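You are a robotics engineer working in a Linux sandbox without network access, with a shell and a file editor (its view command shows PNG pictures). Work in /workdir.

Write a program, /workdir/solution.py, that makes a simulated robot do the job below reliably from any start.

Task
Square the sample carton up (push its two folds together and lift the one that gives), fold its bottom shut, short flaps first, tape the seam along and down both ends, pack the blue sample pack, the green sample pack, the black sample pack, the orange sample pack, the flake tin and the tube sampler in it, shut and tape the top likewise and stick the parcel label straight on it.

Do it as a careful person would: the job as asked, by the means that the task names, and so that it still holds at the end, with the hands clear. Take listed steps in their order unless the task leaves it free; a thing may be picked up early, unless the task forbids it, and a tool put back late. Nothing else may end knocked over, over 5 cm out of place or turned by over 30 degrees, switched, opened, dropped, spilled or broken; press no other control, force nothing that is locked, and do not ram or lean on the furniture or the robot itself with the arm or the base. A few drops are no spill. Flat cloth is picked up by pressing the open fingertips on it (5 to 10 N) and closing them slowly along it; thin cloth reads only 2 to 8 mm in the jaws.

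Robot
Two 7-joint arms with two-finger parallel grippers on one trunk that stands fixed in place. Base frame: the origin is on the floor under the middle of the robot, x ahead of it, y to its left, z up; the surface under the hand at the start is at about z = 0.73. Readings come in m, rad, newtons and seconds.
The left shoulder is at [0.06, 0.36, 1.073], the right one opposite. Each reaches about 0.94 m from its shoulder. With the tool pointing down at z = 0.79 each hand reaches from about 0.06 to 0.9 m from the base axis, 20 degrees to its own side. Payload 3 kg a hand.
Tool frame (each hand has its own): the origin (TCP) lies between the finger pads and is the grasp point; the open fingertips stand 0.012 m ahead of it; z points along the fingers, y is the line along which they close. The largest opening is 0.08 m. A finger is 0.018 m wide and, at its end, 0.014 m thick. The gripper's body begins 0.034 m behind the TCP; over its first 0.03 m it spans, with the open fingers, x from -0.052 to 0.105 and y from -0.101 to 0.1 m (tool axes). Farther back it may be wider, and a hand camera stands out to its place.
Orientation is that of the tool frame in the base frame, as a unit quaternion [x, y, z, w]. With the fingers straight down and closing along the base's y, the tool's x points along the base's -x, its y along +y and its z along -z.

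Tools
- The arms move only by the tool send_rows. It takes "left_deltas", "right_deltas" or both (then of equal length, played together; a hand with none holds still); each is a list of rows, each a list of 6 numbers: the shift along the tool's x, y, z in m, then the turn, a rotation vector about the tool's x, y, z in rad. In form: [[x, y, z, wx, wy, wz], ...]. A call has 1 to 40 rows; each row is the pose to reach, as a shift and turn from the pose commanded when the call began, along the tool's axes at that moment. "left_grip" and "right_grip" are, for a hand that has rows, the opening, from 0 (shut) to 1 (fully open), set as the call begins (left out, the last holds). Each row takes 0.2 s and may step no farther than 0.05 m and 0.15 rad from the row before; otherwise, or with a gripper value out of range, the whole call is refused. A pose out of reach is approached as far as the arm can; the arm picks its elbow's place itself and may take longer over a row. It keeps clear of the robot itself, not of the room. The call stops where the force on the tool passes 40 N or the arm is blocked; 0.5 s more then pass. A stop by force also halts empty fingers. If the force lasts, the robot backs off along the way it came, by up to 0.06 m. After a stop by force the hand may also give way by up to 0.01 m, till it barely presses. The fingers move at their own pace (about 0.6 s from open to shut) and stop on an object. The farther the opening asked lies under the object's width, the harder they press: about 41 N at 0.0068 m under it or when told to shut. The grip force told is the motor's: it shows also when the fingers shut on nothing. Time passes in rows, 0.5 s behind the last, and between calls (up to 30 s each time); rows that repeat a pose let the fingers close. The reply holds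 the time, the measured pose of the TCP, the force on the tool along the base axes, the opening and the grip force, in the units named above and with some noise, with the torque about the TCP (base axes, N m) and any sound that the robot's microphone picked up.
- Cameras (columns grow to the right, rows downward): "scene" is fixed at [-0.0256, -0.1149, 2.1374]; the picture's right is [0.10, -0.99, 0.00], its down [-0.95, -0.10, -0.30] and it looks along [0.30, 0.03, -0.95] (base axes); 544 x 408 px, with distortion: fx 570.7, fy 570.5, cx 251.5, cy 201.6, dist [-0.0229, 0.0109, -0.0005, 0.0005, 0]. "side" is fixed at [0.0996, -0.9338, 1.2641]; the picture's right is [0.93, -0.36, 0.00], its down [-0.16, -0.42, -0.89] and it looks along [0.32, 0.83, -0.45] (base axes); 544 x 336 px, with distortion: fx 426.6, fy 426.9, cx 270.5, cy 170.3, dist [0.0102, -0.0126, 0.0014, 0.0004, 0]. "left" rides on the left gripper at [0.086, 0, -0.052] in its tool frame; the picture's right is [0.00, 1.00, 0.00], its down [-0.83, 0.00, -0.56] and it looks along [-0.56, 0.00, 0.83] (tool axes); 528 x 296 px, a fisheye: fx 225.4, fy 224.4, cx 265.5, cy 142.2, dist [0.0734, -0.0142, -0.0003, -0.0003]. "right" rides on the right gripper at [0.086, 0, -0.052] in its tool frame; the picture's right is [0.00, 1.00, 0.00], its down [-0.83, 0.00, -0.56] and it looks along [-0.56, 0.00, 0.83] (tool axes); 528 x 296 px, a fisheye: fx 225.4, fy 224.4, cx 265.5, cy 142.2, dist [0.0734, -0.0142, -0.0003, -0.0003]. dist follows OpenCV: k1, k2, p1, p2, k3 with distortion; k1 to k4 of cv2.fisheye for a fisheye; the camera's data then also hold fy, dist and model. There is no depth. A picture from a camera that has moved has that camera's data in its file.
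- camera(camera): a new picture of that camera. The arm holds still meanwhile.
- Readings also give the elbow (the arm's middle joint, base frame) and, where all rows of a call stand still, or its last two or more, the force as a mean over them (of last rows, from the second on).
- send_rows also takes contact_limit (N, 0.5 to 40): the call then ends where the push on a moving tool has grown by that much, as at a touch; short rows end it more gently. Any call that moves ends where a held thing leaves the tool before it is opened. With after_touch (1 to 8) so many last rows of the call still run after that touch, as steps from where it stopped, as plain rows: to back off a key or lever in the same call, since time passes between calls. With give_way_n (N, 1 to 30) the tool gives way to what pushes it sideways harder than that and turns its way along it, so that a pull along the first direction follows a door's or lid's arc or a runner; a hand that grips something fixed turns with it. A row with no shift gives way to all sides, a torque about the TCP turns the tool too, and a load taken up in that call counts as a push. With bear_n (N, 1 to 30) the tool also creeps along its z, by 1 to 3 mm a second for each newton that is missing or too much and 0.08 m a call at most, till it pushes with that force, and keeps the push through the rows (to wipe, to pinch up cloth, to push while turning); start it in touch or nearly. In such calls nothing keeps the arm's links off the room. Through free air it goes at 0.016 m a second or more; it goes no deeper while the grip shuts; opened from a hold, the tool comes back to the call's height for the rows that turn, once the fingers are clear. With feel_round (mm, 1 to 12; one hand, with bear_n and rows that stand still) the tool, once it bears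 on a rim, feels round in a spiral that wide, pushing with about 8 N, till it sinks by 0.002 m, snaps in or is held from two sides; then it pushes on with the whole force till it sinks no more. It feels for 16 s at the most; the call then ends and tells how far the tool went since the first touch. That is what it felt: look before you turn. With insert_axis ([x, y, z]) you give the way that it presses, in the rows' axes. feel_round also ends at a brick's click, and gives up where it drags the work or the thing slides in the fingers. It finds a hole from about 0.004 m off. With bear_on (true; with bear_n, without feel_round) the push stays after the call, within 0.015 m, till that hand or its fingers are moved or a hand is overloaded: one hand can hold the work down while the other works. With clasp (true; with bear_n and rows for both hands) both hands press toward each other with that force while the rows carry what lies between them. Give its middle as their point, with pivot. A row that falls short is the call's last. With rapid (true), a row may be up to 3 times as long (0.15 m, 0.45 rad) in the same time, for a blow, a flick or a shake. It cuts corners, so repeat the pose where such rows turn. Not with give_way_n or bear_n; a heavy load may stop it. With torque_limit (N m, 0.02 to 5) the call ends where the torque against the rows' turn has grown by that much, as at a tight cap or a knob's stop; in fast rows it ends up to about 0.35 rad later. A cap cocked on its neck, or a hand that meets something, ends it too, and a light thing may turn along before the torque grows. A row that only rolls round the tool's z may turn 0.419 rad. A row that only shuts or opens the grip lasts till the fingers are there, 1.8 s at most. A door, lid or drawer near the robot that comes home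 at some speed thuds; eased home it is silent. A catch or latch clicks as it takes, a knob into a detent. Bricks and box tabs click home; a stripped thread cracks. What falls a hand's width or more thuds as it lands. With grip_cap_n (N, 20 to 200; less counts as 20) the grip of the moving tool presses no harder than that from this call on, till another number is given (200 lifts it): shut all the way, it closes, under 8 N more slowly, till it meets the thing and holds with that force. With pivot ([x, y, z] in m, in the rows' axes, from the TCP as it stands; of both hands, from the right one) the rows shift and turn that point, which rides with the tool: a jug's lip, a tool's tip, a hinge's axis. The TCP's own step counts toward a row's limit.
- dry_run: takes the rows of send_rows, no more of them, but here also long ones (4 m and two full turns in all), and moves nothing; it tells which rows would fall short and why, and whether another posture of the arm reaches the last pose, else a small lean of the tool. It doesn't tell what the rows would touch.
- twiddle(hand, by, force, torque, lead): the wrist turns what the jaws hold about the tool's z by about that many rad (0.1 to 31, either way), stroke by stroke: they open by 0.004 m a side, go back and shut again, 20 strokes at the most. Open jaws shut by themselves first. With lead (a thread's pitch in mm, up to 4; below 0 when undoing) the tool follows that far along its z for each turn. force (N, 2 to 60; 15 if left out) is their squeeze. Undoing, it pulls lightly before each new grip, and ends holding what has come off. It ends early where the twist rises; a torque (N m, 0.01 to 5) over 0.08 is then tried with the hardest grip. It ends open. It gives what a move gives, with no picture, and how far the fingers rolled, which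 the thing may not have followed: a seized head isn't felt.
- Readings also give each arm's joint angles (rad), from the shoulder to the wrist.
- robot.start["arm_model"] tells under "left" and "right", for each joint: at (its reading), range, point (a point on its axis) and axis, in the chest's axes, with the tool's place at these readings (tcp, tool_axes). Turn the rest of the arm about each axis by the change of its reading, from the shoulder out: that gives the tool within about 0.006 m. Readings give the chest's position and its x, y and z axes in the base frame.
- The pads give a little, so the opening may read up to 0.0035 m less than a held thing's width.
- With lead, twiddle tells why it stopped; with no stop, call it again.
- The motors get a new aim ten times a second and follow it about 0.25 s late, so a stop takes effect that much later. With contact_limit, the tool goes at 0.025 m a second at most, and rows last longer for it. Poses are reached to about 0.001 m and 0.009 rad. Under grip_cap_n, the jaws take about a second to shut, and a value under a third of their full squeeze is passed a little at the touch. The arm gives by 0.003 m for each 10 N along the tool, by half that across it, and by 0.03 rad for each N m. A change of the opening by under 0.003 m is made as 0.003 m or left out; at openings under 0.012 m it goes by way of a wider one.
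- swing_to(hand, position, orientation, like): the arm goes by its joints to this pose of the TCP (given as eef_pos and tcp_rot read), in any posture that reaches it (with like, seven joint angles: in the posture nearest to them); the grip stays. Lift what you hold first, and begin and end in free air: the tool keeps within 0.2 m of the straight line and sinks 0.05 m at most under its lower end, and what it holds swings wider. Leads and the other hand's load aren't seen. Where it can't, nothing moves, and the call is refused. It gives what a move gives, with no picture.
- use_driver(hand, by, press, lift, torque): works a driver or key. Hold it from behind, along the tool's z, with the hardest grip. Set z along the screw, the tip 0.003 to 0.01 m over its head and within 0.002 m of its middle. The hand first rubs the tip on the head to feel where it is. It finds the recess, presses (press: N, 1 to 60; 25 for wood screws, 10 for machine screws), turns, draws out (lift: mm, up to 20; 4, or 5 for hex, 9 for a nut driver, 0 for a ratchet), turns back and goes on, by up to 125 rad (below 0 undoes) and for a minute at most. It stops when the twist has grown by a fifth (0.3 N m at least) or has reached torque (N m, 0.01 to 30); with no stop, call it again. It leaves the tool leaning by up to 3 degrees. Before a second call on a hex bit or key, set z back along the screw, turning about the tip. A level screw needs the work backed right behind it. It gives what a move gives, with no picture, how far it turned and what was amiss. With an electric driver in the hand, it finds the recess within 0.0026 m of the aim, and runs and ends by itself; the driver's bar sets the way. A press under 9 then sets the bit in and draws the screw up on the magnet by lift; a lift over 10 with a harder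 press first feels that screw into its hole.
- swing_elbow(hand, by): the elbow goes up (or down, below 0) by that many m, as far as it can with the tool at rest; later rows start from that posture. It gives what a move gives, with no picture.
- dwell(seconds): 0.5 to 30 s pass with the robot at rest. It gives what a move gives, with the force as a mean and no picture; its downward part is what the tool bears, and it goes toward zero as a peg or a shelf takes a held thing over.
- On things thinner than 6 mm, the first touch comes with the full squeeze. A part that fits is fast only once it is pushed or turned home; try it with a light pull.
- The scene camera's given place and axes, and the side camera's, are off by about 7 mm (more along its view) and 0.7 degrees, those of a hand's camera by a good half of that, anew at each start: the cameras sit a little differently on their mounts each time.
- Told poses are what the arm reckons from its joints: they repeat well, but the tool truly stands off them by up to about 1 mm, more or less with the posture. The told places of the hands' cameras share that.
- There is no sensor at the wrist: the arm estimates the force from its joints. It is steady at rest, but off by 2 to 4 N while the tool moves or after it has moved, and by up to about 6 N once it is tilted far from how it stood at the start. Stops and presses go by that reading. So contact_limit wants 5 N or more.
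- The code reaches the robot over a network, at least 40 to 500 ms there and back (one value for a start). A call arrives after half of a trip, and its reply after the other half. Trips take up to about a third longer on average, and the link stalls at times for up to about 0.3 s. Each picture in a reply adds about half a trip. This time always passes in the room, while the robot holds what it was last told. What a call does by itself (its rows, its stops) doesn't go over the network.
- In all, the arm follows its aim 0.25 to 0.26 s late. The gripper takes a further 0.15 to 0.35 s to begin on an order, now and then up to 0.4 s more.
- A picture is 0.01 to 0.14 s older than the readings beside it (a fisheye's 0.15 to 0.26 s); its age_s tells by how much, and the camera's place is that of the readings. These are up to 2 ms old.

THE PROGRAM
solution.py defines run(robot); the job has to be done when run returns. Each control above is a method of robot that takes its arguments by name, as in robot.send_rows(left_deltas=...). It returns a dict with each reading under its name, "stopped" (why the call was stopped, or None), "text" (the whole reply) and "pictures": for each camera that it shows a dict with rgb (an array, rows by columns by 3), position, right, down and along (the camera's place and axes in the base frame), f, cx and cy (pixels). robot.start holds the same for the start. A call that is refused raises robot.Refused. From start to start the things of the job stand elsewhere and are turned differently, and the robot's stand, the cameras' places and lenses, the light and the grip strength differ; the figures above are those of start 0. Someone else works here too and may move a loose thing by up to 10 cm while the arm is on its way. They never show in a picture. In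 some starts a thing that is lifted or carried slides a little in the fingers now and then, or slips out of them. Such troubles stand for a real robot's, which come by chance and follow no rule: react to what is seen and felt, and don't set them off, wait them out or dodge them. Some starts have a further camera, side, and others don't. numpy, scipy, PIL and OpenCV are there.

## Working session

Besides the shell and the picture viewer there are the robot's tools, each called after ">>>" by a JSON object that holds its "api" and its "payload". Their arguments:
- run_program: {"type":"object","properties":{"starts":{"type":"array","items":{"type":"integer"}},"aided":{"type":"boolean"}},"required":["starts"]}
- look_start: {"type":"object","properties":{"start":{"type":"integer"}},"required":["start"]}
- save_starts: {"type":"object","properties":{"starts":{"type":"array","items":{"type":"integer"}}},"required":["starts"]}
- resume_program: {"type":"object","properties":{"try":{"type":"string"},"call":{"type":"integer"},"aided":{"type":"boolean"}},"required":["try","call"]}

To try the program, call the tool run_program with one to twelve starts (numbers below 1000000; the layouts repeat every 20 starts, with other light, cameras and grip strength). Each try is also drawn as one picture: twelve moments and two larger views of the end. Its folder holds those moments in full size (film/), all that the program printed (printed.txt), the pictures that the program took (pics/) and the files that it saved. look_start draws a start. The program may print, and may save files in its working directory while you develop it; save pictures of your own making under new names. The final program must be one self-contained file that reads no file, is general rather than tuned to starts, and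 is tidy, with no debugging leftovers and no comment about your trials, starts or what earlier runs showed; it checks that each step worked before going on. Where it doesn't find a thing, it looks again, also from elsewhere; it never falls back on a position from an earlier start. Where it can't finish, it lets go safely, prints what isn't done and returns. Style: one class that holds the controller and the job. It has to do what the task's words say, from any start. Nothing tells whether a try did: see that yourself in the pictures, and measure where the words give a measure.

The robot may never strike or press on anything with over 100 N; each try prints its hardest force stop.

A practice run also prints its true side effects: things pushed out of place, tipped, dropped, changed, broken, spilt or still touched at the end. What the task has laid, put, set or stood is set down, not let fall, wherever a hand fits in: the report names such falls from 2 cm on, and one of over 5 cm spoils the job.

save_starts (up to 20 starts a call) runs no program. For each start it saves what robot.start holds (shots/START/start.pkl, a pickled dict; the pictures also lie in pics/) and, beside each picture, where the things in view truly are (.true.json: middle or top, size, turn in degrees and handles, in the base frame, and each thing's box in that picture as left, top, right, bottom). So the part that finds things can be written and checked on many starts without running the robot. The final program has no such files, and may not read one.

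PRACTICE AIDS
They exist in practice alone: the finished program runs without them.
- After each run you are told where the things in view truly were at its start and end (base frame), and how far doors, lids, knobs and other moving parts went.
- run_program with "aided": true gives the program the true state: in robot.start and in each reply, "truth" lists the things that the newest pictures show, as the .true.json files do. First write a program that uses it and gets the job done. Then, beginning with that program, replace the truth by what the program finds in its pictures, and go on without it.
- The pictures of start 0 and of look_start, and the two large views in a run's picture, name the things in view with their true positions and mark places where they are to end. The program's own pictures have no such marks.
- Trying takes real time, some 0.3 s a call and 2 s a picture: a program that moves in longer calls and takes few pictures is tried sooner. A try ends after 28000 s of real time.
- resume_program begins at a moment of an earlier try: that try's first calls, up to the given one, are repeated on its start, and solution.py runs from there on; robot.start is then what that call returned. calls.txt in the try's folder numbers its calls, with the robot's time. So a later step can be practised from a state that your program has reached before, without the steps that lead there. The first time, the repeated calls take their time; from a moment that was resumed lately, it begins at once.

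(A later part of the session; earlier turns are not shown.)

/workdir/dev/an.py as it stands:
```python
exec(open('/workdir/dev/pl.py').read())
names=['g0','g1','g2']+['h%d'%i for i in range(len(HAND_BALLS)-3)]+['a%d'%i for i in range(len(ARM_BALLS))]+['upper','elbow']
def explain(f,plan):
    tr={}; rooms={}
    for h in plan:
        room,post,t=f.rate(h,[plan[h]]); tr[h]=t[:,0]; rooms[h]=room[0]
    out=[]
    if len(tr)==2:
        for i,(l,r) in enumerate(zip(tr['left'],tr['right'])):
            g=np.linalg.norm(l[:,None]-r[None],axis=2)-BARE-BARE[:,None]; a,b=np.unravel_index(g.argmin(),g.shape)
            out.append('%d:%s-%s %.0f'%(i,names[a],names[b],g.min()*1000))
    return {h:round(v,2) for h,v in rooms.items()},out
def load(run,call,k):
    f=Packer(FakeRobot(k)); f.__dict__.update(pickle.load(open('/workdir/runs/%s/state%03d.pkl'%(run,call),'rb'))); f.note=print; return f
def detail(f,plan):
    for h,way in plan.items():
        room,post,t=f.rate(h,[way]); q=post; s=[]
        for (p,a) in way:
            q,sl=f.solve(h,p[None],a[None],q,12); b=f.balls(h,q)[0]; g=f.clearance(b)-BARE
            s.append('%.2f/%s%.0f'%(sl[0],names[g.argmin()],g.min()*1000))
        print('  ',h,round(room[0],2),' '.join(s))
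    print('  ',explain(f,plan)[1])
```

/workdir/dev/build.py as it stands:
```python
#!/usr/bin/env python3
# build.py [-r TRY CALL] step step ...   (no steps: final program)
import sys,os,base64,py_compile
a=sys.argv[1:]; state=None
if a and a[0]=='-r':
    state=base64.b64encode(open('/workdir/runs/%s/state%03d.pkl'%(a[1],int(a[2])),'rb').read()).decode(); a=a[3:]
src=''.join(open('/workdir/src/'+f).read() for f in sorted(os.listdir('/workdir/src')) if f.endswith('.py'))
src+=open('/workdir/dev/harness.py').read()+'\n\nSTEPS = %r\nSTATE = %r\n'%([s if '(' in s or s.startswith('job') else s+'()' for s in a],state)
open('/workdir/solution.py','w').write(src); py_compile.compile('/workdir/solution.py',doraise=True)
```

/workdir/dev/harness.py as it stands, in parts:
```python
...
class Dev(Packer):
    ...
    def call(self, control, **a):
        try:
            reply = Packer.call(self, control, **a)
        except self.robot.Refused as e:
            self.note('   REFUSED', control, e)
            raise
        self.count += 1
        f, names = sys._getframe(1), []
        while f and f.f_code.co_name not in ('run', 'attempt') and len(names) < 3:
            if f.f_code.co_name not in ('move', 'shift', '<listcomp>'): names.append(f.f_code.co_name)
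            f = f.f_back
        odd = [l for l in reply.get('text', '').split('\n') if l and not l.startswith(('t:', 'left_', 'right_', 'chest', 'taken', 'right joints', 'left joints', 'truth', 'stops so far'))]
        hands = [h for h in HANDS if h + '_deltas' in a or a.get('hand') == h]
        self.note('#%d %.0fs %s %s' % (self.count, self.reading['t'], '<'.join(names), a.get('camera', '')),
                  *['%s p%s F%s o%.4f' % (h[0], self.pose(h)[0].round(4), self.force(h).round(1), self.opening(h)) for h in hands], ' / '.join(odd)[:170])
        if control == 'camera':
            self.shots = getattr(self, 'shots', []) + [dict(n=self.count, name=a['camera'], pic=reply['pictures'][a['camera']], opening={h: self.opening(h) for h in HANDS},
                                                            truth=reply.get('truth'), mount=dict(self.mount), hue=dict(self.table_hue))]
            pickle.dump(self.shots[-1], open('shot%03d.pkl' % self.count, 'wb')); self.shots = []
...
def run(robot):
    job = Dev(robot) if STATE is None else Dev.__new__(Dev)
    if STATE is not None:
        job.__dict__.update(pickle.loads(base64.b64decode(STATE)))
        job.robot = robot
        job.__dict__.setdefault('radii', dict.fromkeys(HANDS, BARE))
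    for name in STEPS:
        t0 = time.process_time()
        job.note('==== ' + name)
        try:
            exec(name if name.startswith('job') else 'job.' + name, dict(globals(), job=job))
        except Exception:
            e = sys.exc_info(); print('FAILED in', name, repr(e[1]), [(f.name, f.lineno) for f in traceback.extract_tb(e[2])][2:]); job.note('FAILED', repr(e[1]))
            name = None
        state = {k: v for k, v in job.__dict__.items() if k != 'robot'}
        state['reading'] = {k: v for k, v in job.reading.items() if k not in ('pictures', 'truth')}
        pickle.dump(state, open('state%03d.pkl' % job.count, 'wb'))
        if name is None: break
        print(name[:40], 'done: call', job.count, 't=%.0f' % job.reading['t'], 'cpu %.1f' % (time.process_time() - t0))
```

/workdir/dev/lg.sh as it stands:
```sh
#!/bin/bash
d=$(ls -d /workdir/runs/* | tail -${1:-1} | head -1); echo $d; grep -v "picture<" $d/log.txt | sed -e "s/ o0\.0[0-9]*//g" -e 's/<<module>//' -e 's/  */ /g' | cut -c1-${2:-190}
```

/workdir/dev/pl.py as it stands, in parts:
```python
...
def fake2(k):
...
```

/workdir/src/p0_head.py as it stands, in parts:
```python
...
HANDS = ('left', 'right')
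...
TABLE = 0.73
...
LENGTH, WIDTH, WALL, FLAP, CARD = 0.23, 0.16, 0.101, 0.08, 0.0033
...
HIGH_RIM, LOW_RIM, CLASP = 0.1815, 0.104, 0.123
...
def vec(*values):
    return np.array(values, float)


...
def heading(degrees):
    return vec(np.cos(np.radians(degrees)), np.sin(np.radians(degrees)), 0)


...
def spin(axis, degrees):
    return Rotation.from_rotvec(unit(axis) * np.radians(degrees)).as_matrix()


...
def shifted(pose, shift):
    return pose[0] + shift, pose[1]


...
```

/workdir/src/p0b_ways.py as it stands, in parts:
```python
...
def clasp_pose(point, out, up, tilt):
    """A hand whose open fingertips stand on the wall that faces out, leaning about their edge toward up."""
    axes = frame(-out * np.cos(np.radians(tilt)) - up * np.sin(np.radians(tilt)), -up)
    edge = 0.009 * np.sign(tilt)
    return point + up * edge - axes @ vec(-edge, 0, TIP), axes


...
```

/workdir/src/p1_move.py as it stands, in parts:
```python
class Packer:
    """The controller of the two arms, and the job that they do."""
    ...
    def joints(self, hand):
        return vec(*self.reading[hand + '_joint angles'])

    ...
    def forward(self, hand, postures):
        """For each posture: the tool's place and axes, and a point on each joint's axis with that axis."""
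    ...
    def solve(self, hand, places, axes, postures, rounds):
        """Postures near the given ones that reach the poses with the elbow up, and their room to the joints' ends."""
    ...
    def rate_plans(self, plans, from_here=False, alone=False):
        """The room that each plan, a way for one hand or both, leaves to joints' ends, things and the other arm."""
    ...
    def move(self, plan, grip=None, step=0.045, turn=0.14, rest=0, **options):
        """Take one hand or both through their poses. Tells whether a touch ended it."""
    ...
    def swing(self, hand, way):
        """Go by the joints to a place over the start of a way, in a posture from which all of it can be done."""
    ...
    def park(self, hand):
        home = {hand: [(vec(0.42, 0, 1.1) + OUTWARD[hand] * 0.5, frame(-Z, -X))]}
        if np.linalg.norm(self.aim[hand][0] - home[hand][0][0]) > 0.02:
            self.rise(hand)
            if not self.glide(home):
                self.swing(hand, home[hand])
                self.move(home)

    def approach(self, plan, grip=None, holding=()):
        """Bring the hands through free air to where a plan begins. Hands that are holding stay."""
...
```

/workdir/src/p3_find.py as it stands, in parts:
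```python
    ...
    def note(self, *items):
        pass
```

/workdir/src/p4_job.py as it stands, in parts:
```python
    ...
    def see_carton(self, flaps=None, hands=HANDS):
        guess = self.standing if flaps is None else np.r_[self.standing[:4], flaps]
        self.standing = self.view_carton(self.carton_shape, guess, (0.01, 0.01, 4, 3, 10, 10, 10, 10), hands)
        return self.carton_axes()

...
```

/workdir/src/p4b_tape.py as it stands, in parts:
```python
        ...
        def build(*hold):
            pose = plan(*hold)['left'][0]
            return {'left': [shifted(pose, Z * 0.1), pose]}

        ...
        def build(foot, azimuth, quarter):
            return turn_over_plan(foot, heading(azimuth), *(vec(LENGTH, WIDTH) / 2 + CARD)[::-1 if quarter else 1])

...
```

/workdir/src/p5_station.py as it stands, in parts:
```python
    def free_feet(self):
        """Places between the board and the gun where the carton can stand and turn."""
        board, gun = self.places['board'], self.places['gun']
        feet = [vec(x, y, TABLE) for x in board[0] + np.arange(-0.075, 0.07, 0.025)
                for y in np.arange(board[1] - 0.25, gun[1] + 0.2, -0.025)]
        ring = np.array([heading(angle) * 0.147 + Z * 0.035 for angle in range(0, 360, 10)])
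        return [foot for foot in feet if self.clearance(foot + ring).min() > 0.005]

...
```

View /workdir/v/m.png

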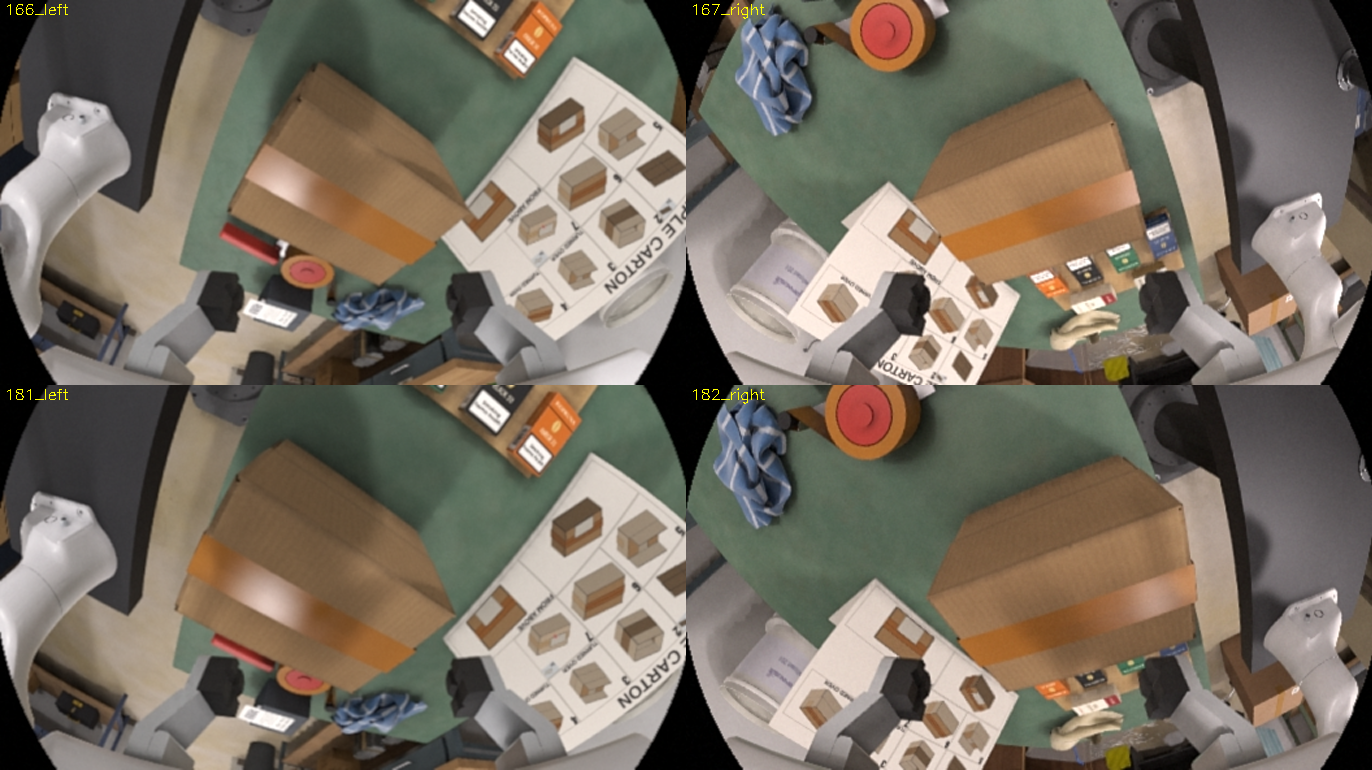

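```bash
cd /workdir; ls dev/e3*; cat dev/e31.py dev/e33.py 2>/dev/null | head -70; cat runs/038_start6/printed.txt runs/040_start6/printed.txt | grep -v '!'; diff runs/039_start6/solution.py runs/037_start6/solution.py
```

```text
dev/e3.py
dev/e30.py
dev/e31.py
dev/e32.py
def run(robot):
    b=B(robot); b.take=lambda o,t=b.take: t({**o,'text':''}) and o
    o,e,n=carton(b); E=np.c_[e,n,Z]; o=o-e*0.06-n*0.05
    swing(b,'right',o+Z*0.1,frame(-Z,x=-n))
    R0=frame(-Z,x=-n); R1=frame(-Z,x=-e); sg=1
    for name,g,R in [('y%d'%a,0.4,rot(e,a)@R0) for a in(25,32,38,45,55)]+[('x%d'%a,0,rot(e,a)@R1) for a in(45,60,70)]:
        b.go('right',o+Z*0.035,R,grip=g); b.go('right',o+Z*0.022,step=0.005,hold=2); f0=b.force('right')
        b.go('right',o,step=0.004,contact_limit=8); b.go('right',b.cmd['right'][0]-Z*0.003,hold=2); f1=b.force('right')-f0
        b.pic('side'); c0=V(*b.T('sample carton')['centre'])
        b.go('right',b.cmd['right'][0]+e*0.01*sg,step=0.002,hold=0); f2=b.force('right')-f0; sg=-sg
        b.pic('side'); c1=V(*b.T('sample carton')['centre']); o=o+(c1-c0)
        print(name,'z',round(b.pose('right')[0][2]-o[2],4),(f1@E).round(1),(f2@E).round(1),'moved',(c1-c0)@E)
        b.go('right',b.cmd['right'][0]+Z*0.02)
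flat open z 0.0152 [-0.7  0.5  8.2] [-2.4 -0.1  8.3] moved [ 0.0085 -0.0006  0.    ]
flat shut z 0.015 [-2.9  0.9  8.2] [-5.2  0.1  8.3] moved [0.0092 0.0001 0.    ]
y5 z 0.0154 [-1.7 -1.3  7.2] [-4.1 -1.2 10.1] moved [ 0.0099 -0.0007  0.    ]
y20 z 0.0168 [-2.2 -0.7  7.1] [-3.6 -0.2  7.8] moved [0.0092 0.0001 0.    ]
x20 shut z 0.0176 [-1.1  0.2  7.6] [-3.3  1.2 11.6] moved [0.0092 0.0001 0.    ]
x50 shut z 0.0193 [-4.2 -0.9  8. ] [-3.8 -0.4  8. ] moved [ 0.0085 -0.0006  0.    ]
y25 z 0.0173 [-1.4  0.8  7.3] [-3.9  0.4  8.3] moved [ 0.0091 -0.0013  0.    ]
y32 z 0.0162 [-3.2  0.7  7.8] [ 0.8 -0.1  6.6] moved [-0.005  -0.0004  0.002 ]
y38 z 0.0154 [-1.6  2.2  9.6] [-5.8 -1.2 10.1] moved [ 0.0085 -0.0006  0.    ]
y45 z 0.0143 [-0.9 -2.1  8.3] [ 3.6 -0.8 10.2] moved [-0.0064 -0.0003  0.002 ]
y55 z 0.0128 [-0.9 -1.3  9.7] [-0.2 -0.8 11.8] moved [0. 0. 0.]
x45 z 0.0123 [-0.8  1.   9.2] [ 5.4  1.8 13.7] moved [-0.0056  0.0004  0.005 ]
x60 z 0.0098 [-2.4  0.3 10.1] [-5.8  0.4 12.5] moved [0.0092 0.0001 0.    ]
x70 z 0.0061 [-3.1 -0.3  9.1] [ 3.3 -0.9 14.1] moved [-0.0056  0.0004  0.005 ]
168,172c168,170
<     o,e,n=carton(b); E=np.c_[e,n,Z]; W=V(*o[:2],0.73)
<     def st(tag):
<         b.pic('side'); c=b.T('sample carton')
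<         print(tag,'pL',(b.pose('left')[0]-W)@E,'pR',(b.pose('right')[0]-W)@E,'FL',(b.force('left')@E).round(1),'FR',(b.force('right')@E).round(1),((V(*c['centre'])-W)@E).round(3),c['tilt'])
<     def hand(sg,gap,c,be,th=30):
---
>     o,e,n=carton(b); print(o,e,b.ang()); E=np.c_[e,n,Z]; W=V(*o[:2],0.73)
>     def st(tag): print(tag,'pL',(b.pose('left')[0]-W)@E,'pR',(b.pose('right')[0]-W)@E,'FL',(b.force('left')@E).round(1),'FR',(b.force('right')@E).round(1),b.last['stopped'] or '')
>     def hand(sg,gap,c,be,th=0):
176c174
<     c=W+Z*0.15
---
>     c=W+Z*0.155
178,183c176,183
<     for be in (45,30):
<         two([(0.02,c,be)],gl=0.7,gr=0.7,hold=1)
<         two([(0.002,c,be),(-0.002,c,be)],step=0.004,hold=2); st('sq')
<         two([(-0.002,c+e*0.01,be)],step=0.002,hold=2); st('e')
<         two([(-0.002,c+e*0.01+Z*0.015,be)],step=0.002,hold=2); st('z')
<         two([(-0.002,c,be)],step=0.002,hold=2); st('back')
---
>     for be,g,F in ((45,0.7,18),(45,0.0,8),(25,0.7,8),(10,0.7,8),(0,0.7,8)):
>         two([(0.02,c,be)],gl=g,gr=g,hold=1)
>         two([(0.002,c,be)],step=0.004,hold=1)
>         b.both([(None,None)],[(None,None)],hold=8,bear_n=F,clasp=True)
>         p={h:b.cmd[h][0] for h in('left','right')}
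>         b.both([(p['left']+Z*0.015,None)],[(p['right']+Z*0.015,None)],step=0.004,hold=2,bear_n=F,clasp=True); st((be,g,F))
>         b.pic('side'); print(b.T('sample carton')['centre'])
>         b.both([(p['left'],None)],[(p['right'],None)],step=0.004,hold=1,bear_n=F,clasp=True)
```

```bash
cd /workdir && cat > dev/x1.py <<'E'
job.rim_height = HIGH_RIM
foot = vec(0.438, -0.122, TABLE); out = heading(84); half = WIDTH / 2 + CARD
def plan(gap, h, tilt, up):
    return {hand: [clasp_pose(foot + Z * h + out * (half + gap) * side, out * side, Z * up, tilt * up)] for hand, side in zip(HANDS, (1, -1))}
for up, tilt, op, F in ((1, 18, 0.056, 10), (1, 0, 0.056, 10), (1, 0, 0.056, 25), (1, 0, 0.0, 10), (1, 10, 0.02, 0), (-1, 15, 0.056, 10)):
    job.note('CASE', up, tilt, op, F)
    h = 0.155
    if up < 0 or tilt == 18:
        if up < 0: job.move(plan(0.03, 0.33, 10, 1))
        job.approach({k: v + plan(0.02, h, tilt, up)[k] for k, v in plan(0.03, 0.33, tilt, up).items()}, op)
    job.move(plan(0.02, h, tilt, up), op, rest=3)
    job.move(plan(0.003, h, tilt, up), step=0.006)
    kw = dict(bear_n=F, clasp=True) if F else {}
    job.move(plan(0 if F else -0.003, h, tilt, up), step=0.004, rest=12, **kw)
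    job.note('moments', job.reading['left_moment'], job.reading['right_moment'])
    job.move({k: [shifted(job.aim[k], Z * 0.012)] for k in HANDS}, step=0.003, rest=3, **kw)
    job.move({k: [shifted(job.aim[k], -Z * 0.012)] for k in HANDS}, step=0.003, rest=1, **kw)
    job.move(plan(0.02, h, tilt, up), step=0.01)
E
cat >> dev/build.py <<'E'
E
python3 - <<'E'
s=open('/workdir/dev/build.py').read()
s=s.replace("src=''.join","a=['job;'+'\\n'+open(x[1:]).read() if x[0]=='@' else x for x in a]\nsrc=''.join")
open('/workdir/dev/build.py','w').write(s)
E
python3 dev/build.py -r 060_start6 144 @dev/x1.py
```

```text
(no output)
```

>>> {"api": "resume_program", "payload": {"try": "060_start6", "call": 144, "aided": true}}

```text
start 6: the program ran to its end; ended at 359 s after 1 calls; force stops 1, the hardest at 40 N; side effects: none; picture: runs/061_start6/film.png
truly, at the start (base frame, m): sample carton middle [0.462, -0.043, 0.732], turned -86.0 degrees; sample pack middle [0.351, 0.16, 0.752], turned 0.0 degrees; sample carton inside top [0.417, -0.046, 0.813], turned -86.0 degrees; sample pack middle [0.439, 0.16, 0.752], turned 0.0 degrees; sample pack middle [0.527, 0.16, 0.752], turned 0.0 degrees; sample pack middle [0.615, 0.16, 0.752], turned 0.0 degrees; flake tin middle [0.402, 0.282, 0.753], turned -90.0 degrees; tube sampler middle [0.552, 0.282, 0.757], turned -90.0 degrees; parcel label middle [0.527, -0.57, 0.805], turned -89.0 degrees; sample board middle [0.482, 0.212, 0.735], turned -90.0 degrees; sample carton back top flap middle [0.564, -0.196, 0.741], turned to 0.1 degrees (shut 90.0, open 0.0); sample carton back wall middle [0.473, -0.202, 0.741], turned to 178.0 degrees (shut 90.0, open 0.0); red tape gun middle [0.509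, -0.404, 0.759], turned -8.0 degrees; sample carton right wall middle [0.475, -0.237, 0.735], turned to 2.0 degrees (shut 90.0, open 0.0); muslin middle [0.663, 0.44, 0.752], its own corners [[0.67, 0.476, 0.731], [0.763, 0.472, 0.75], [0.599, 0.44, 0.772], [0.529, 0.456, 0.735]], 20% lying open; sample carton back bottom flap middle [0.382, -0.209, 0.741], turned to 0.1 degrees (shut 90.0, open 0.0)
truly, at the end (base frame, m): sample carton middle [0.466, -0.045, 0.861], turned 174.0 degrees; sample pack middle [0.349, 0.167, 0.752], turned 0.0 degrees; sample carton inside top [0.457, -0.126, 0.906], turned 174.0 degrees; sample pack middle [0.437, 0.167, 0.752], turned 0.0 degrees; sample pack middle [0.525, 0.167, 0.752], turned 0.0 degrees; sample pack middle [0.613, 0.166, 0.752], turned 0.0 degrees; flake tin middle [0.402, 0.288, 0.753], turned -90.0 degrees; tube sampler middle [0.552, 0.287, 0.757], turned -90.0 degrees; parcel label middle [0.527, -0.57, 0.805], turned -89.0 degrees; sample carton right bottom flap middle [0.381, -0.118, 0.908], turned to 90.0 degrees (shut 90.0, open 0.0); sample carton back bottom flap middle [0.452, -0.167, 0.912], turned to 90.2 degrees (shut 90.0, open 0.0); sample carton back wall middle [0.448, -0.208, 0.861], turned to 90.2 degrees (shut 90.0, open 0.0); sample carton right wall middle [0.341, -0.114, 0.861], turned to 89.8 degrees (shut 90.0, open 0.0); sample carton front bottom flap middle [0.461, -0.085, 0.912], turned to 90.2 degrees (shut 90.0, open 0.0); sample carton left bottom flap middle [0.533, -0.134, 0.908], turned to 90.0 degrees (shut 90.0, open 0.0); sample carton back top flap middle [0.448, -0.208, 0.77], turned to -0.1 degrees (shut 90.0, open 0.0)
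truly, parts that move: sample carton back top flap turns from 90 (shut) to 0 (open) degrees: 0.1 at the start, -0.1 to 1.8 on the way, -0.1 at the end; sample carton back wall turns from 90 (shut) to 0 (open) degrees: 178 at the start, 90.1 to 178 on the way, 90.2 at the end; sample carton right wall turns from 90 (shut) to 0 (open) degrees: 2 at the start, 2 to 89.9 on the way, 89.8 at the end; sample carton back bottom flap turns from 90 (shut) to 0 (open) degrees: 0.1 at the start, 0.1 to 90.3 on the way, 90.2 at the end; sample carton front bottom flap turns from 90 (shut) to 0 (open) degrees: 43.8 at the start, 43.8 to 90.3 on the way, 90.2 at the end; sample carton right bottom flap turns from 90 (shut) to 0 (open) degrees: 86.8 at the start, 86.8 to 90 on the way, 90 at the end; sample carton left bottom flap turns from 90 (shut) to 0 (open) degrees: 87 at the start, 87 to 90 on the way, 90 at the end; sample carton left wall turns from 90 (shut) to 0 (open) degrees: 89.5 at the start, 89.5 to 89.8 on the way, 89.8 at the end
FAILED in job;
job.rim_height = HIGH_RIM
foot = vec(0.438, -0.122, TABLE); out = heading(84); half = WIDTH / 2 + CARD
def plan(gap, h, tilt, up):
    return {hand: [clasp_pose(foot + Z * h + out * (half + gap) * side, out * side, Z * up, tilt * up)] for hand, side in zip(HANDS, (1, -1))}
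for up, tilt, op, F in ((1, 18, 0.056, 10), (1, 0, 0.056, 10), (1, 0, 0.056, 25), (1, 0, 0.0, 10), (1, 10, 0.02, 0), (-1, 15, 0.056, 10)):
    job.note('CASE', up, tilt, op, F)
    h = 0.155
    if up < 0 or tilt == 18:
        if up < 0: job.move(plan(0.03, 0.33, 10, 1))
        job.approach({k: v + plan(0.02, h, tilt, up)[k] for k, v in plan(0.03, 0.33, tilt, up).items()}, op)
    job.move(plan(0.02, h, tilt, up), op, rest=3)
    job.move(plan(0.003, h, tilt, up), step=0.006)
    kw = dict(bear_n=F, clasp=True) if F else {}
    job.move(plan(0 if F else -0.003, h, tilt, up), step=0.004, rest=12, **kw)
    job.note('moments', job.reading['left_moment'], job.reading['right_moment'])
    job.move({k: [shifted(job.aim[k], Z * 0.012)] for k in HANDS}, step=0.003, rest=3, **kw)
    job.move({k: [shifted(job.aim[k], -Z * 0.012)] for k in HANDS}, step=0.003, rest=1, **kw)
    job.move(plan(0.02, h, tilt, up), step=0.01)
 RuntimeError('a pose was out of reach') [('approach', 602), ('glide', 582), ('move', 530)]
```

```bash
cd /workdir; dev/lg.sh 1 170 | grep -v "elbow\|rank" | tail -n +18
```

```text
 job.move({k: [shifted(job.aim[k], Z * 0.012)] for k in HANDS}, step=0.003, rest=3, **kw)
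 job.move({k: [shifted(job.aim[k], -Z * 0.012)] for k in HANDS}, step=0.003, rest=1, **kw)
 job.move(plan(0.02, h, tilt, up), step=0.01)

CASE 1 18 0.056 10
#145 359s glide<approach l p[0.3295 0.0277 1.0025] F[ 0.4 -0.9 -1.1] r p[ 0.3304 -0.2542 0.9905] F[-0.8 -1.2 -0.4] right hand out of reach, approached as far as the arm c
 T bT=0 c=[0.466,-0.045,0.861],174.0,90 in=[0.457,-0.126,0.906]
FAILED RuntimeError('a pose was out of reach')
```

```bash
cd /workdir && grep "out of reach" runs/061_start6/log.txt; sed -i "s/print('FAILED in', name,/print('FAILED in', name[:40],/; s/job.note('==== ' + name)/job.note('==== ' + name[:60].replace('\\\\n', ' '))/; s/\[:170\])/[:260])/" dev/harness.py; python3 - <<'E'
import pickle
s=pickle.load(open('/workdir/runs/061_start6/state145.pkl','rb')); print(s['reading']['text'][:1800])
E
```

```text
#145 359s glide<approach<<module>  l p[0.3295 0.0277 1.0025] F[ 0.4 -0.9 -1.1] o0.0559 r p[ 0.3304 -0.2542  0.9905] F[-0.8 -1.2 -0.4] o0.0559 right hand out of reach, approached as far as the arm can: row 1 (row 1: joint 4 at its end (1 is at the shoulder); short by 0.002 m and 0.122 rad)
FAILED RuntimeError('a pose was out of reach')
t: 359.0
left_eef_pos: [0.3295, 0.0277, 1.0025]
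left_tcp_rot: [-0.007, 0.901, -0.427, 0.069]
left_ft_force: [0.4, -0.9, -1.1]
left_moment: [-0.07, -0.01, 0.09]
left_opening: 0.0559
left_grip_force: 0.2
left_joint angles: [0.607, -0.405, 0.265, 2.8, 1.791, 0.504, -0.682]
left_elbow: [0.0049, 0.3722, 1.3949]
right_eef_pos: [0.3304, -0.2542, 0.9905]
right_tcp_rot: [0.1, 0.893, 0.439, 0.018]
right_ft_force: [-0.8, -1.2, -0.4]
right_moment: [0.08, 0.27, -0.23]
right_opening: 0.0559
right_grip_force: 0.0
right_joint angles: [-1.182, -1.346, 1.007, 3.032, 1.573, 2.124, -0.74]
right_elbow: [0.0121, -0.058, 1.1871]
right hand out of reach, approached as far as the arm can: row 1 (row 1: joint 4 at its end (1 is at the shoulder); short by 0.002 m and 0.122 rad)
left joints allow a turn about the tool's z of: [2.967, -2.793]
right joints allow a turn about the tool's z of: [2.793, -2.793]
chest position: [-0.0002, 0.0001, 1.0731]
chest axes: [[1.0, 0.0, 0.0001], [0.0, 1.0, 0.0], [-0.0001, 0.0, 1.0]]
stops so far: 1, the hardest at 40 N
```

```bash
cd /workdir && python3 - <<'E'
s=open('dev/harness.py').read()
s=s.replace("""        try:
            reply = Packer.call""","""        before = {h: (self.joints(h), self.aim[h]) for h in HANDS}
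        try:
            reply = Packer.call""")
s=s.replace("""        self.count += 1
""","""        self.count += 1
        if control == 'send_rows' and not reply['stopped']:
            for h in HANDS:
                if len(a.get(h + '_deltas', [])) > 3: pickle.dump((h, *before[h], a[h + '_deltas'], self.joints(h)), open('ik.pkl', 'ab'))
""")
open('dev/harness.py','w').write(s)
s=open('dev/x1.py').read()
s=s.replace("foot = vec(0.438, -0.122, TABLE); out = heading(84);","job.see_carton([90]*4); foot = vec(*job.standing[:2], TABLE); out = heading(job.standing[2] + 90);")
s=s.replace("job.approach({k: v + plan(0.02, h, tilt, up)[k] for k, v in plan(0.03, 0.33, tilt, up).items()}, op)","""job.park('right')
        for k in HANDS: job.swing(k, plan(0.03, 0.33, tilt, up)[k] + plan(0.02, h, tilt, up)[k])
        job.move(plan(0.03, 0.33, tilt, up))""")
open('dev/x1.py','w').write(s)
E
python3 dev/build.py -r 060_start6 144 @dev/x1.py
```

```text
(no output)
```

>>> {"api": "resume_program", "payload": {"try": "060_start6", "call": 144, "aided": true}}

```text
start 6: the program ran to its end; ended at 456 s after 51 calls; force stops 0; side effects: none; picture: runs/062_start6/film.png
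truly, at the start (base frame, m): sample carton middle [0.462, -0.043, 0.732], turned -86.0 degrees; sample pack middle [0.351, 0.16, 0.752], turned 0.0 degrees; sample carton inside top [0.417, -0.046, 0.813], turned -86.0 degrees; sample pack middle [0.439, 0.16, 0.752], turned 0.0 degrees; sample pack middle [0.527, 0.16, 0.752], turned 0.0 degrees; sample pack middle [0.615, 0.16, 0.752], turned 0.0 degrees; flake tin middle [0.402, 0.282, 0.753], turned -90.0 degrees; tube sampler middle [0.552, 0.282, 0.757], turned -90.0 degrees; parcel label middle [0.527, -0.57, 0.805], turned -89.0 degrees; sample board middle [0.482, 0.212, 0.735], turned -90.0 degrees; sample carton back top flap middle [0.564, -0.196, 0.741], turned to 0.1 degrees (shut 90.0, open 0.0); sample carton back wall middle [0.473, -0.202, 0.741], turned to 178.0 degrees (shut 90.0, open 0.0); red tape gun middle [0.509, -0.404, 0.759], turned -8.0 degrees; sample carton right wall middle [0.475, -0.237, 0.735], turned to 2.0 degrees (shut 90.0, open 0.0); muslin middle [0.663, 0.44, 0.752], its own corners [[0.67, 0.476, 0.731], [0.763, 0.472, 0.75], [0.599, 0.44, 0.772], [0.529, 0.456, 0.735]], 20% lying open; sample carton back bottom flap middle [0.382, -0.209, 0.741], turned to 0.1 degrees (shut 90.0, open 0.0)
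truly, at the end (base frame, m): sample carton middle [0.465, -0.045, 0.861], turned 174.0 degrees; sample pack middle [0.349, 0.167, 0.752], turned 0.0 degrees; sample carton inside top [0.456, -0.127, 0.906], turned 174.0 degrees; sample pack middle [0.437, 0.167, 0.752], turned 0.0 degrees; sample pack middle [0.525, 0.167, 0.752], turned 0.0 degrees; sample pack middle [0.613, 0.166, 0.752], turned 0.0 degrees; flake tin middle [0.402, 0.288, 0.753], turned -90.0 degrees; tube sampler middle [0.552, 0.287, 0.757], turned -90.0 degrees; parcel label middle [0.527, -0.57, 0.805], turned -89.0 degrees; sample carton back wall middle [0.446, -0.208, 0.861], turned to 90.3 degrees (shut 90.0, open 0.0); sample carton front bottom flap middle [0.461, -0.086, 0.912], turned to 90.1 degrees (shut 90.0, open 0.0); sample carton back bottom flap middle [0.451, -0.168, 0.912], turned to 89.9 degrees (shut 90.0, open 0.0); sample carton back top flap middle [0.446, -0.208, 0.77], turned to 0.3 degrees (shut 90.0, open 0.0); sample carton front top flap middle [0.465, -0.046, 0.77], turned to 1.0 degrees (shut 90.0, open 0.0); sample carton right bottom flap middle [0.38, -0.118, 0.908], turned to 89.8 degrees (shut 90.0, open 0.0); sample carton left bottom flap middle [0.531, -0.135, 0.908], turned to 89.8 degrees (shut 90.0, open 0.0)
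truly, parts that move: sample carton back top flap turns from 90 (shut) to 0 (open) degrees: 0.1 at the start, -0.1 to 0.3 on the way, 0.3 at the end; sample carton back wall turns from 90 (shut) to 0 (open) degrees: 178 at the start, 90.2 to 178 on the way, 90.3 at the end; sample carton right wall turns from 90 (shut) to 0 (open) degrees: 2 at the start, 2 to 89.8 on the way, 89.7 at the end; sample carton back bottom flap turns from 90 (shut) to 0 (open) degrees: 0.1 at the start, 0.1 to 90.2 on the way, 89.9 at the end; sample carton right bottom flap turns from 90 (shut) to 0 (open) degrees: 90 at the start, 89.8 to 90 on the way, 89.8 at the end; sample carton front bottom flap turns from 90 (shut) to 0 (open) degrees: 90.2 at the start, 90.1 to 90.2 on the way, 90.1 at the end; sample carton left bottom flap turns from 90 (shut) to 0 (open) degrees: 90 at the start, 89.8 to 90 on the way, 89.8 at the end; sample carton right top flap turns from 90 (shut) to 0 (open) degrees: -0 at the start, -0 to -0 on the way, -0 at the end
job;
job.rim_height = HIGH_RIM
job.see_c done: call 195 t=456 cpu 0.9
```

```bash
cd /workdir; dev/lg.sh 1 200 | grep -v "elbow\|rank" | tail -n +2
```

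```text
==== job; job.rim_height = HIGH_RIM job.see_carton([90]*4); foot 
#145 360s glide<begin<look l p[0.3015 0.04 1.0661] F[ 1.8 -1.8 -1.3] r p[ 0.3131 -0.2657 1.0556] F[-0.3 -1.4 -0.1] 
 T bT=0 c=[0.466,-0.045,0.861],174.0,90 in=[0.457,-0.126,0.906]
refit [ 0.4557 -0.1265 -6.4769 90.8397 90.5688 90. 89.4455 90. ] 0.735
CASE 1 18 0.056 10
#149 363s glide<rise<park r p[ 0.3131 -0.2662 1.0801] F[-0.6 -1.6 0.4] 
#150 365s glide<park r p[ 0.4205 -0.4989 1.0999] F[-0.6 -1. 2.5] 
 T fT=0
#151 369s swing l p[0.47 0.0997 1.0805] F[ 2.7 -3.1 -1.1] 
#152 372s swing r p[ 0.4417 -0.3532 1.0797] F[-1.9 0.3 0.5] 
#153 374s <module> l p[0.4692 0.001 1.0639] F[ 1.7 -2. -0.5] r p[ 0.4408 -0.2529 1.0642] F[-1.7 -0.2 0.7] 
#154 376s <module> l p[ 0.4678 -0.0085 0.8882] F[ 1.3 -1.8 -0.7] r p[ 0.4422 -0.243 0.8894] F[-1.5 -2.1 -0.2] 
#155 377s <module> l p[ 0.4656 -0.0259 0.8885] F[ 1.1 -2.1 0. ] r p[ 0.4439 -0.2259 0.8894] F[-0.6 -1.5 0.6] 
#156 380s <module> l p[ 0.4665 -0.0282 0.8881] F[ 2.4 8.5 -0.9] r p[ 0.4452 -0.2225 0.8893] F[ -2.2 -11.2 1.4] 
 T c=[0.467,-0.044,0.861],173.0,90
moments [-0.12, 0.07, -0.03] [0.14, 0.21, -0.16]
#157 382s <module> l p[ 0.4664 -0.0286 0.9002] F[ 2.6 8.2 -0.7] r p[ 0.4449 -0.2228 0.9019] F[ -1.5 -12.6 1.3] 
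 T c=[0.467,-0.045,0.861],173.0,90
#158 384s <module> l p[ 0.4666 -0.0286 0.8882] F[2.5 7.9 0.3] r p[ 0.445 -0.2226 0.8894] F[ -1.3 -11.5 1.2] 
#159 385s <module> l p[ 0.4681 -0.0144 0.8894] F[ 2.3 -1.2 0.1] r p[ 0.4418 -0.2384 0.8894] F[-0.4 -1.5 0.3] 
CASE 1 0 0.056 10
#160 387s <module> l p[ 0.4677 -0.0167 0.8853] F[ 1.3 -1.2 -0.8] r p[ 0.4422 -0.237 0.8854] F[-0.6 -0.9 -1.1] 
#161 388s <module> l p[ 0.4659 -0.0315 0.8854] F[1.3 2.4 0.4] r p[ 0.4445 -0.2217 0.8855] F[-1.6 -5.2 -0.7] 
 T c=[0.466,-0.046,0.861],174.0,90 in=[0.457,-0.127,0.906]
#162 391s <module> l p[ 0.4667 -0.0313 0.8855] F[1.8 9.1 1.9] r p[ 0.4448 -0.2215 0.8854] F[ -1.5 -11.1 0.2] 
 T c=[0.467,-0.045,0.861],173.0,90 in=[0.458,-0.127,0.906]
moments [-0.02, 0.15, -0.15] [0.21, 0.42, -0.44]
#163 394s <module> l p[ 0.4664 -0.0314 0.8963] F[ 2. 7.1 -0.7] r p[ 0.4451 -0.2214 0.8966] F[ -1. -12.5 -0.5] 
 T c=[0.467,-0.046,0.872],174.0,90 in=[0.458,-0.127,0.917]
#164 395s <module> l p[ 0.4665 -0.0313 0.8856] F[2.8 7.3 3.3] r p[ 0.4452 -0.2213 0.8856] F[ -0.9 -13.1 1.7] 
 T c=[0.467,-0.046,0.861],174.0,90 in=[0.458,-0.127,0.906]
#165 396s <module> l p[ 0.4667 -0.0169 0.8848] F[ 0.8 -3.7 -1.1] r p[ 0.4417 -0.2369 0.8842] F[ 0.5 -0.9 0.6] 
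 T c=[0.466,-0.045,0.861],174.0,90 in=[0.457,-0.127,0.906]
CASE 1 0 0.056 25
#166 398s <module> l p[ 0.4668 -0.0167 0.8847] F[ 0.5 -4.3 -0.9] r p[ 0.442 -0.2368 0.8844] F[ 0.6 -0.7 0.8] 
#167 399s <module> l p[ 0.4658 -0.0317 0.8847] F[1.9 3.2 0.9] r p[ 0.4442 -0.222 0.8845] F[-1. -6.8 1.6] 
 T c=[0.467,-0.046,0.861],174.0,90
#168 402s <module> l p[ 0.4677 -0.0319 0.8848] F[ 2.7 22.6 4.6] r p[ 0.4458 -0.2215 0.8845] F[ -4.3 -26.5 4.3] 
 T c=[0.469,-0.046,0.861],173.0,90 in=[0.459,-0.127,0.906]
moments [-0.03, 0.01, -0.24] [0.05, 0.46, -0.29]
#169 404s <module> l p[ 0.4681 -0.0314 0.8952] F[ 3.5 22.8 -1.1] r p[ 0.446 -0.2212 0.8956] F[ -4.9 -27.2 -1.6] 
 T c=[0.469,-0.046,0.872],173.0,90 in=[0.459,-0.127,0.917]
#170 406s <module> l p[ 0.4681 -0.0318 0.8846] F[ 4.4 24.6 6.2] r p[ 0.4459 -0.2215 0.8845] F[ -1.6 -28. 1.2] 
 T c=[0.469,-0.046,0.861],173.0,90 in=[0.459,-0.127,0.906]
#171 407s <module> l p[ 0.4644 -0.0242 0.8849] F[ 2.3 -2.5 0.1] r p[ 0.4414 -0.2296 0.8844] F[-0.5 -0.7 0.9] 
 T c=[0.466,-0.046,0.861],173.0,90 in=[0.456,-0.127,0.906]
CASE 1 0 0.0 10
#172 409s <module> l p[ 0.4644 -0.0242 0.8849] F[ 2.1 -3. -0.5] r p[ 0.4414 -0.2293 0.8844] F[-0.5 -0.7 0.9] 
#173 410s <module> l p[ 0.4657 -0.0317 0.8849] F[ 1.8 17.3 5.1] r p[ 0.4445 -0.2215 0.8847] F[ -3.1 -20.2 3.8] 
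 T c=[0.467,-0.046,0.861],173.0,90 in=[0.458,-0.127,0.906]
#174 413s <module> l p[ 0.4651 -0.0316 0.8848] F[1.7 8.5 3.2] r p[ 0.444 -0.2216 0.8846] F[ -2.3 -11.5 2.7] 
 T c=[0.466,-0.046,0.861],173.0,90 in=[0.457,-0.127,0.906]
moments [0.0, 0.01, -0.12] [-0.22, 0.55, -0.62]
#175 415s <module> l p[ 0.4652 -0.0319 0.8959] F[0.5 9.1 0.3] r p[ 0.4434 -0.222 0.8962] F[ -1.3 -11.1 -1. ] 
 T c=[0.466,-0.046,0.873],173.0,90 in=[0.457,-0.127,0.917]
#176 417s <module> l p[ 0.4651 -0.0316 0.8848] F[ 1.9 10. 2.2] r p[ 0.4434 -0.2219 0.8848] F[ -1.6 -11.7 0. ] 
 T c=[0.466,-0.046,0.861],173.0,90 in=[0.457,-0.127,0.906]
#177 418s <module> l p[ 0.4669 -0.0173 0.8852] F[ 2. -2.6 -1.3] r p[ 0.4422 -0.2358 0.8847] F[-2.2 -1.1 1.5] 
 T c=[0.466,-0.046,0.861],174.0,90 in=[0.456,-0.127,0.906]
CASE 1 10 0.02 0
#178 420s <module> l p[ 0.4668 -0.0153 0.8878] F[ 0.6 -1.6 1.2] r p[ 0.4428 -0.2373 0.8873] F[-1.1 -1.7 0.1] 
#179 421s <module> l p[ 0.4659 -0.0301 0.8876] F[2.3 4.6 0.3] r p[ 0.4443 -0.2227 0.887 ] F[-1.2 -6. -0.3] 
 T c=[0.466,-0.045,0.861],174.0,90
#180 424s <module> l p[ 0.4671 -0.0304 0.8874] F[ 2.3 16.8 2.9] r p[ 0.4454 -0.2224 0.8871] F[ -2.3 -17.7 0.3] 
 T c=[0.467,-0.045,0.861],173.0,90 in=[0.458,-0.127,0.906]
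moments [-0.19, 0.1, 0.05] [0.24, 0.23, -0.4]
#181 427s <module> l p[ 0.4675 -0.0306 0.8983] F[ 4.1 15.5 -0.5] r p[ 0.4454 -0.2226 0.8986] F[ -3.1 -17.9 -0.7] 
 T c=[0.467,-0.046,0.872],173.0,90 in=[0.458,-0.127,0.917]
#182 428s <module> l p[ 0.467 -0.0306 0.8874] F[ 3.7 15.4 1. ] r p[ 0.4453 -0.223 0.8876] F[ -2.5 -18.9 0.2] 
 T fT=1 c=[0.467,-0.046,0.861],173.0,90 in=[0.458,-0.127,0.906]
#183 430s <module> l p[ 0.4668 -0.0149 0.8876] F[ 0.3 -2.7 0.8] r p[ 0.4422 -0.2378 0.8876] F[-1.3 -0.2 0.2] 
 T c=[0.465,-0.046,0.861],174.0,90 in=[0.456,-0.127,0.906]
CASE -1 15 0.056 10
#184 431s <module> l p[ 0.4693 -0.0047 1.0622] F[ 1.9 -1.5 -0.6] r p[ 0.4414 -0.2481 1.063 ] F[-0.1 -1.6 -1. ] 
#185 435s glide<park r p[ 0.4211 -0.4959 1.0997] F[-1. -0.4 0.3] 
#187 441s swing l p[0.4698 0.0999 1.0801] F[ 0.9 -2.1 -1. ] 
#188 444s swing r p[ 0.4417 -0.3528 1.0796] F[-1.4 -0.5 0. ] 
#189 445s <module> l p[ 0.4703 -0.0001 1.064 ] F[ 1.1 -1. -0.1] r p[ 0.4411 -0.2525 1.0642] F[-0.9 -1.4 1.2] 
#190 447s <module> l p[ 0.4692 -0.0111 0.8889] F[ 1.7 -2.6 -0.2] r p[ 0.442 -0.2424 0.8892] F[ 0.5 -1.1 2.3] 
#191 448s <module> l p[ 0.4672 -0.0277 0.8888] F[ 0.8 -1.6 -1.1] r p[ 0.4442 -0.2256 0.8889] F[-1.6 -1.5 0.4] 
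#192 451s <module> l p[ 0.4684 -0.0297 0.889 ] F[1.1 8.6 2.3] r p[ 0.4451 -0.223 0.8891] F[ -2.4 -11.7 -1. ] 
 T c=[0.466,-0.045,0.861],173.0,90 in=[0.457,-0.126,0.906]
moments [0.16, 0.02, -0.05] [0.09, 0.35, -0.39]
#193 453s <module> l p[ 0.4685 -0.0298 0.9007] F[1.5 7.9 1. ] r p[ 0.4448 -0.2233 0.9007] F[ -1.8 -11.3 -0.3] 
 T c=[0.466,-0.045,0.873],173.0,90 in=[0.457,-0.127,0.918]
#194 455s <module> l p[ 0.4686 -0.0297 0.8889] F[2.4 8.6 0.4] r p[ 0.445 -0.2231 0.889 ] F[ -0.2 -12.5 1.6] 
 T c=[0.466,-0.045,0.861],173.0,90 in=[0.457,-0.127,0.906]
#195 456s <module> l p[ 0.4673 -0.015 0.8884] F[ 2.8 -1.6 0. ] r p[ 0.4418 -0.2379 0.8881] F[-2.2 -0.1 0.2] 
 T c=[0.465,-0.045,0.861],174.0,90 in=[0.456,-0.127,0.906]
```

```bash
cd /workdir; cat > /tmp/a.py <<'E'
exec(open('/workdir/dev/an.py').read())
def planA(foot,out,half,depth,C):
    steps = [(0, C, 0.025), (0, C, 0)]
    for angle in range(0, 181, 30):
        cosine, sine = np.cos(np.radians(angle)), np.sin(np.radians(angle))
        lowest = max(C * cosine, (C - WALL - FLAP) * cosine) + depth * sine
        steps.append((angle, max(lowest + 0.02, 0.19 * min(angle, 180 - angle, 60) / 60), 0))
    steps += [(180, WALL + FLAP + CARD - C, gap) for gap in (0, 0.025)]
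    return {hand: [clasp_pose(foot + Z * height + out * (half + gap) * side, out * side, spin(out, angle) @ Z, np.interp(angle,(30,150),(10,-13)))
                   for angle, height, gap in steps] for hand, side in zip(HANDS, (1, -1))}
for k in (0,2,3,4,5,6,8,9,12,13,15,17,18):
    f=fake2(k); feet=f.free_feet(); res=[]
    for C in (0.122,0.13):
        V=list(product(feet,(90,80,100),(90,)))
        r=f.rate_plans([planA(ft,heading(az),*(vec(LENGTH,WIDTH)/2+CARD)[::-1 if q else 1],C) for ft,az,q in V])[0]; b=r.argmax()
        res.append('A%.3f %.2f %s %d %d'%(C,r[b],V[b][0][:2],V[b][1],V[b][2]))
    print(k,f.lying[:3],f.places['board'],' | '.join(res),flush=True)
E
python3 /tmp/a.py & cat > /tmp/b.py <<'E'
exec(open('/workdir/dev/an.py').read())
import glob
f=fake2(6); D=[]
for p in glob.glob('/workdir/runs/*/ik.pkl'):
    h=open(p,'rb')
    while True:
        try: D.append(pickle.load(h))
        except EOFError: break
def track(hand,q,aim,rows,up,lim,n):
    low,high=f.arms[hand]['range'].T; q=q[None].copy()
    for r in rows:
        r=np.array(r); places=(aim[0]+aim[1]@r[:3])[None]; axes=(aim[1]@Rotation.from_rotvec(r[3:]).as_matrix())[None]
        for it in range(n):
            at, turned, points, lines = f.forward(hand, q)
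            miss = np.c_[places - at, 0.15 * np.cross(turned, axes, axis=1).sum(2)]
            slopes = np.concatenate([np.cross(lines, at[:, None] - points), 0.3 * lines], 2)
            ease = -lim*0.3 * ((2 * q - low - high) / (high - low)) ** 7
            ease[:, :3] += up*np.cross(lines[:, :3], points[:, 3:4] - points[:, :3])[..., 2]
            rest = miss[..., None] - slopes.transpose(0, 2, 1) @ ease[..., None]
            q = np.clip(q+ease + (slopes @ np.linalg.solve(slopes.transpose(0, 2, 1) @ slopes + 1e-4 * np.eye(6), rest))[..., 0],low,high)
    return q[0]
for hand,q,aim,rows,end in D:
    if np.abs(end-q).max()>0.25:
        print(hand[0],len(rows),q[:3],end[:3],' '.join('%5.2f'%(track(hand,q,aim,rows,up,lim,2)-end)[2] for up,lim in ((0,0),(0.1,0),(0.3,0),(1,1))))
E
python3 /tmp/b.py; wait
```

```text
r 8 [-0.452 -1.047  0.168] [-0.75  -0.552  0.339]  0.02 -0.00 -0.04 -0.12
l 7 [ 0.614 -0.037 -0.168] [ 0.644  0.379 -0.187]  0.04  0.04  0.04  0.06
r 7 [-0.192 -0.339 -0.012] [-0.154  0.173  0.005]  0.01  0.01  0.01  0.01
l 6 [ 0.635  0.384 -0.171] [ 0.52   0.536 -0.127] -0.01 -0.01 -0.00  0.03
r 6 [-0.147  0.171  0.012] [-0.237  0.396  0.003] -0.01 -0.01 -0.01  0.00
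l 4 [ 0.536  0.443 -0.106] [ 0.524  0.014 -0.106] -0.03 -0.03 -0.03 -0.02
r 4 [-0.197  0.271  0.012] [-0.216 -0.267 -0.017] -0.00 -0.00 -0.00 -0.00
r 15 [-0.216 -0.267 -0.017] [-0.895 -0.593  0.471] -0.01 -0.03 -0.06 -0.14
l 7 [ 0.239 -0.019  0.192] [0.253 0.405 0.201] -0.01 -0.01 -0.02 -0.03
r 7 [-0.22  -0.309 -0.003] [-0.183  0.209  0.016]  0.01  0.01  0.01  0.01
0 [  0.381   0.001 -91.   ] [ 0.384  0.244 -1.   ] A0.122 0.17 [ 0.309 -0.131] 90 90 | A0.130 0.08 [ 0.309 -0.081] 90 90
2 [  0.38   0.   -90.  ] [0.396 0.251 2.   ] A0.122 0.30 [ 0.346 -0.099] 90 90 | A0.130 0.08 [ 0.371 -0.074] 80 90
3 [  0.492   0.034 -91.   ] [ 0.479  0.31  -3.   ] A0.122 0.48 [ 0.404 -0.04 ] 80 90 | A0.130 0.23 [ 0.404 -0.015] 80 90
4 [  0.516  -0.125 178.   ] [0.437 0.252 3.   ] A0.122 0.30 [ 0.387 -0.098] 80 90 | A0.130 0.10 [ 0.362 -0.073] 80 90
5 [  0.396  -0.05  -84.   ] [0.379 0.211 2.   ] A0.122 0.37 [ 0.329 -0.139] 90 90 | A0.130 0.21 [ 0.379 -0.114] 80 90
6 [  0.462  -0.043 -86.   ] [0.482 0.212 0.   ] A0.122 0.42 [ 0.407 -0.138] 80 90 | A0.130 0.18 [ 0.407 -0.113] 80 90
8 [  0.394  -0.003 -78.   ] [ 0.381  0.272 -1.   ] A0.122 0.20 [ 0.331 -0.078] 90 90 | A0.130 0.08 [ 0.306 -0.103] 90 90
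9 [  0.627   0.044 -91.   ] [0.648 0.304 1.   ] A0.122 0.42 [ 0.598 -0.046] 80 90 | A0.130 0.16 [ 0.623 -0.021] 80 90
12 [   0.507    0.053 -103.   ] [ 0.476  0.313 -1.   ] A0.122 0.39 [ 0.401 -0.037] 80 90 | A0.130 0.20 [ 0.401 -0.012] 80 90
13 [  0.479   0.118 -85.   ] [ 0.5    0.372 -2.   ] A0.122 0.59 [0.425 0.022] 80 90 | A0.130 0.32 [0.425 0.022] 80 90
15 [  0.494   0.11  -89.   ] [ 0.495  0.356 -2.   ] A0.122 0.42 [0.42  0.006] 80 90 | A0.130 0.17 [0.445 0.031] 80 90
17 [  0.611   0.047 -71.   ] [0.638 0.312 2.   ] A0.122 0.59 [ 0.563 -0.038] 80 90 | A0.130 0.35 [ 0.563 -0.063] 80 90
18 [  0.58   0.1  -90.  ] [0.593 0.355 5.   ] A0.122 0.44 [0.518 0.005] 80 90 | A0.130 0.19 [0.568 0.03 ] 80 90
```

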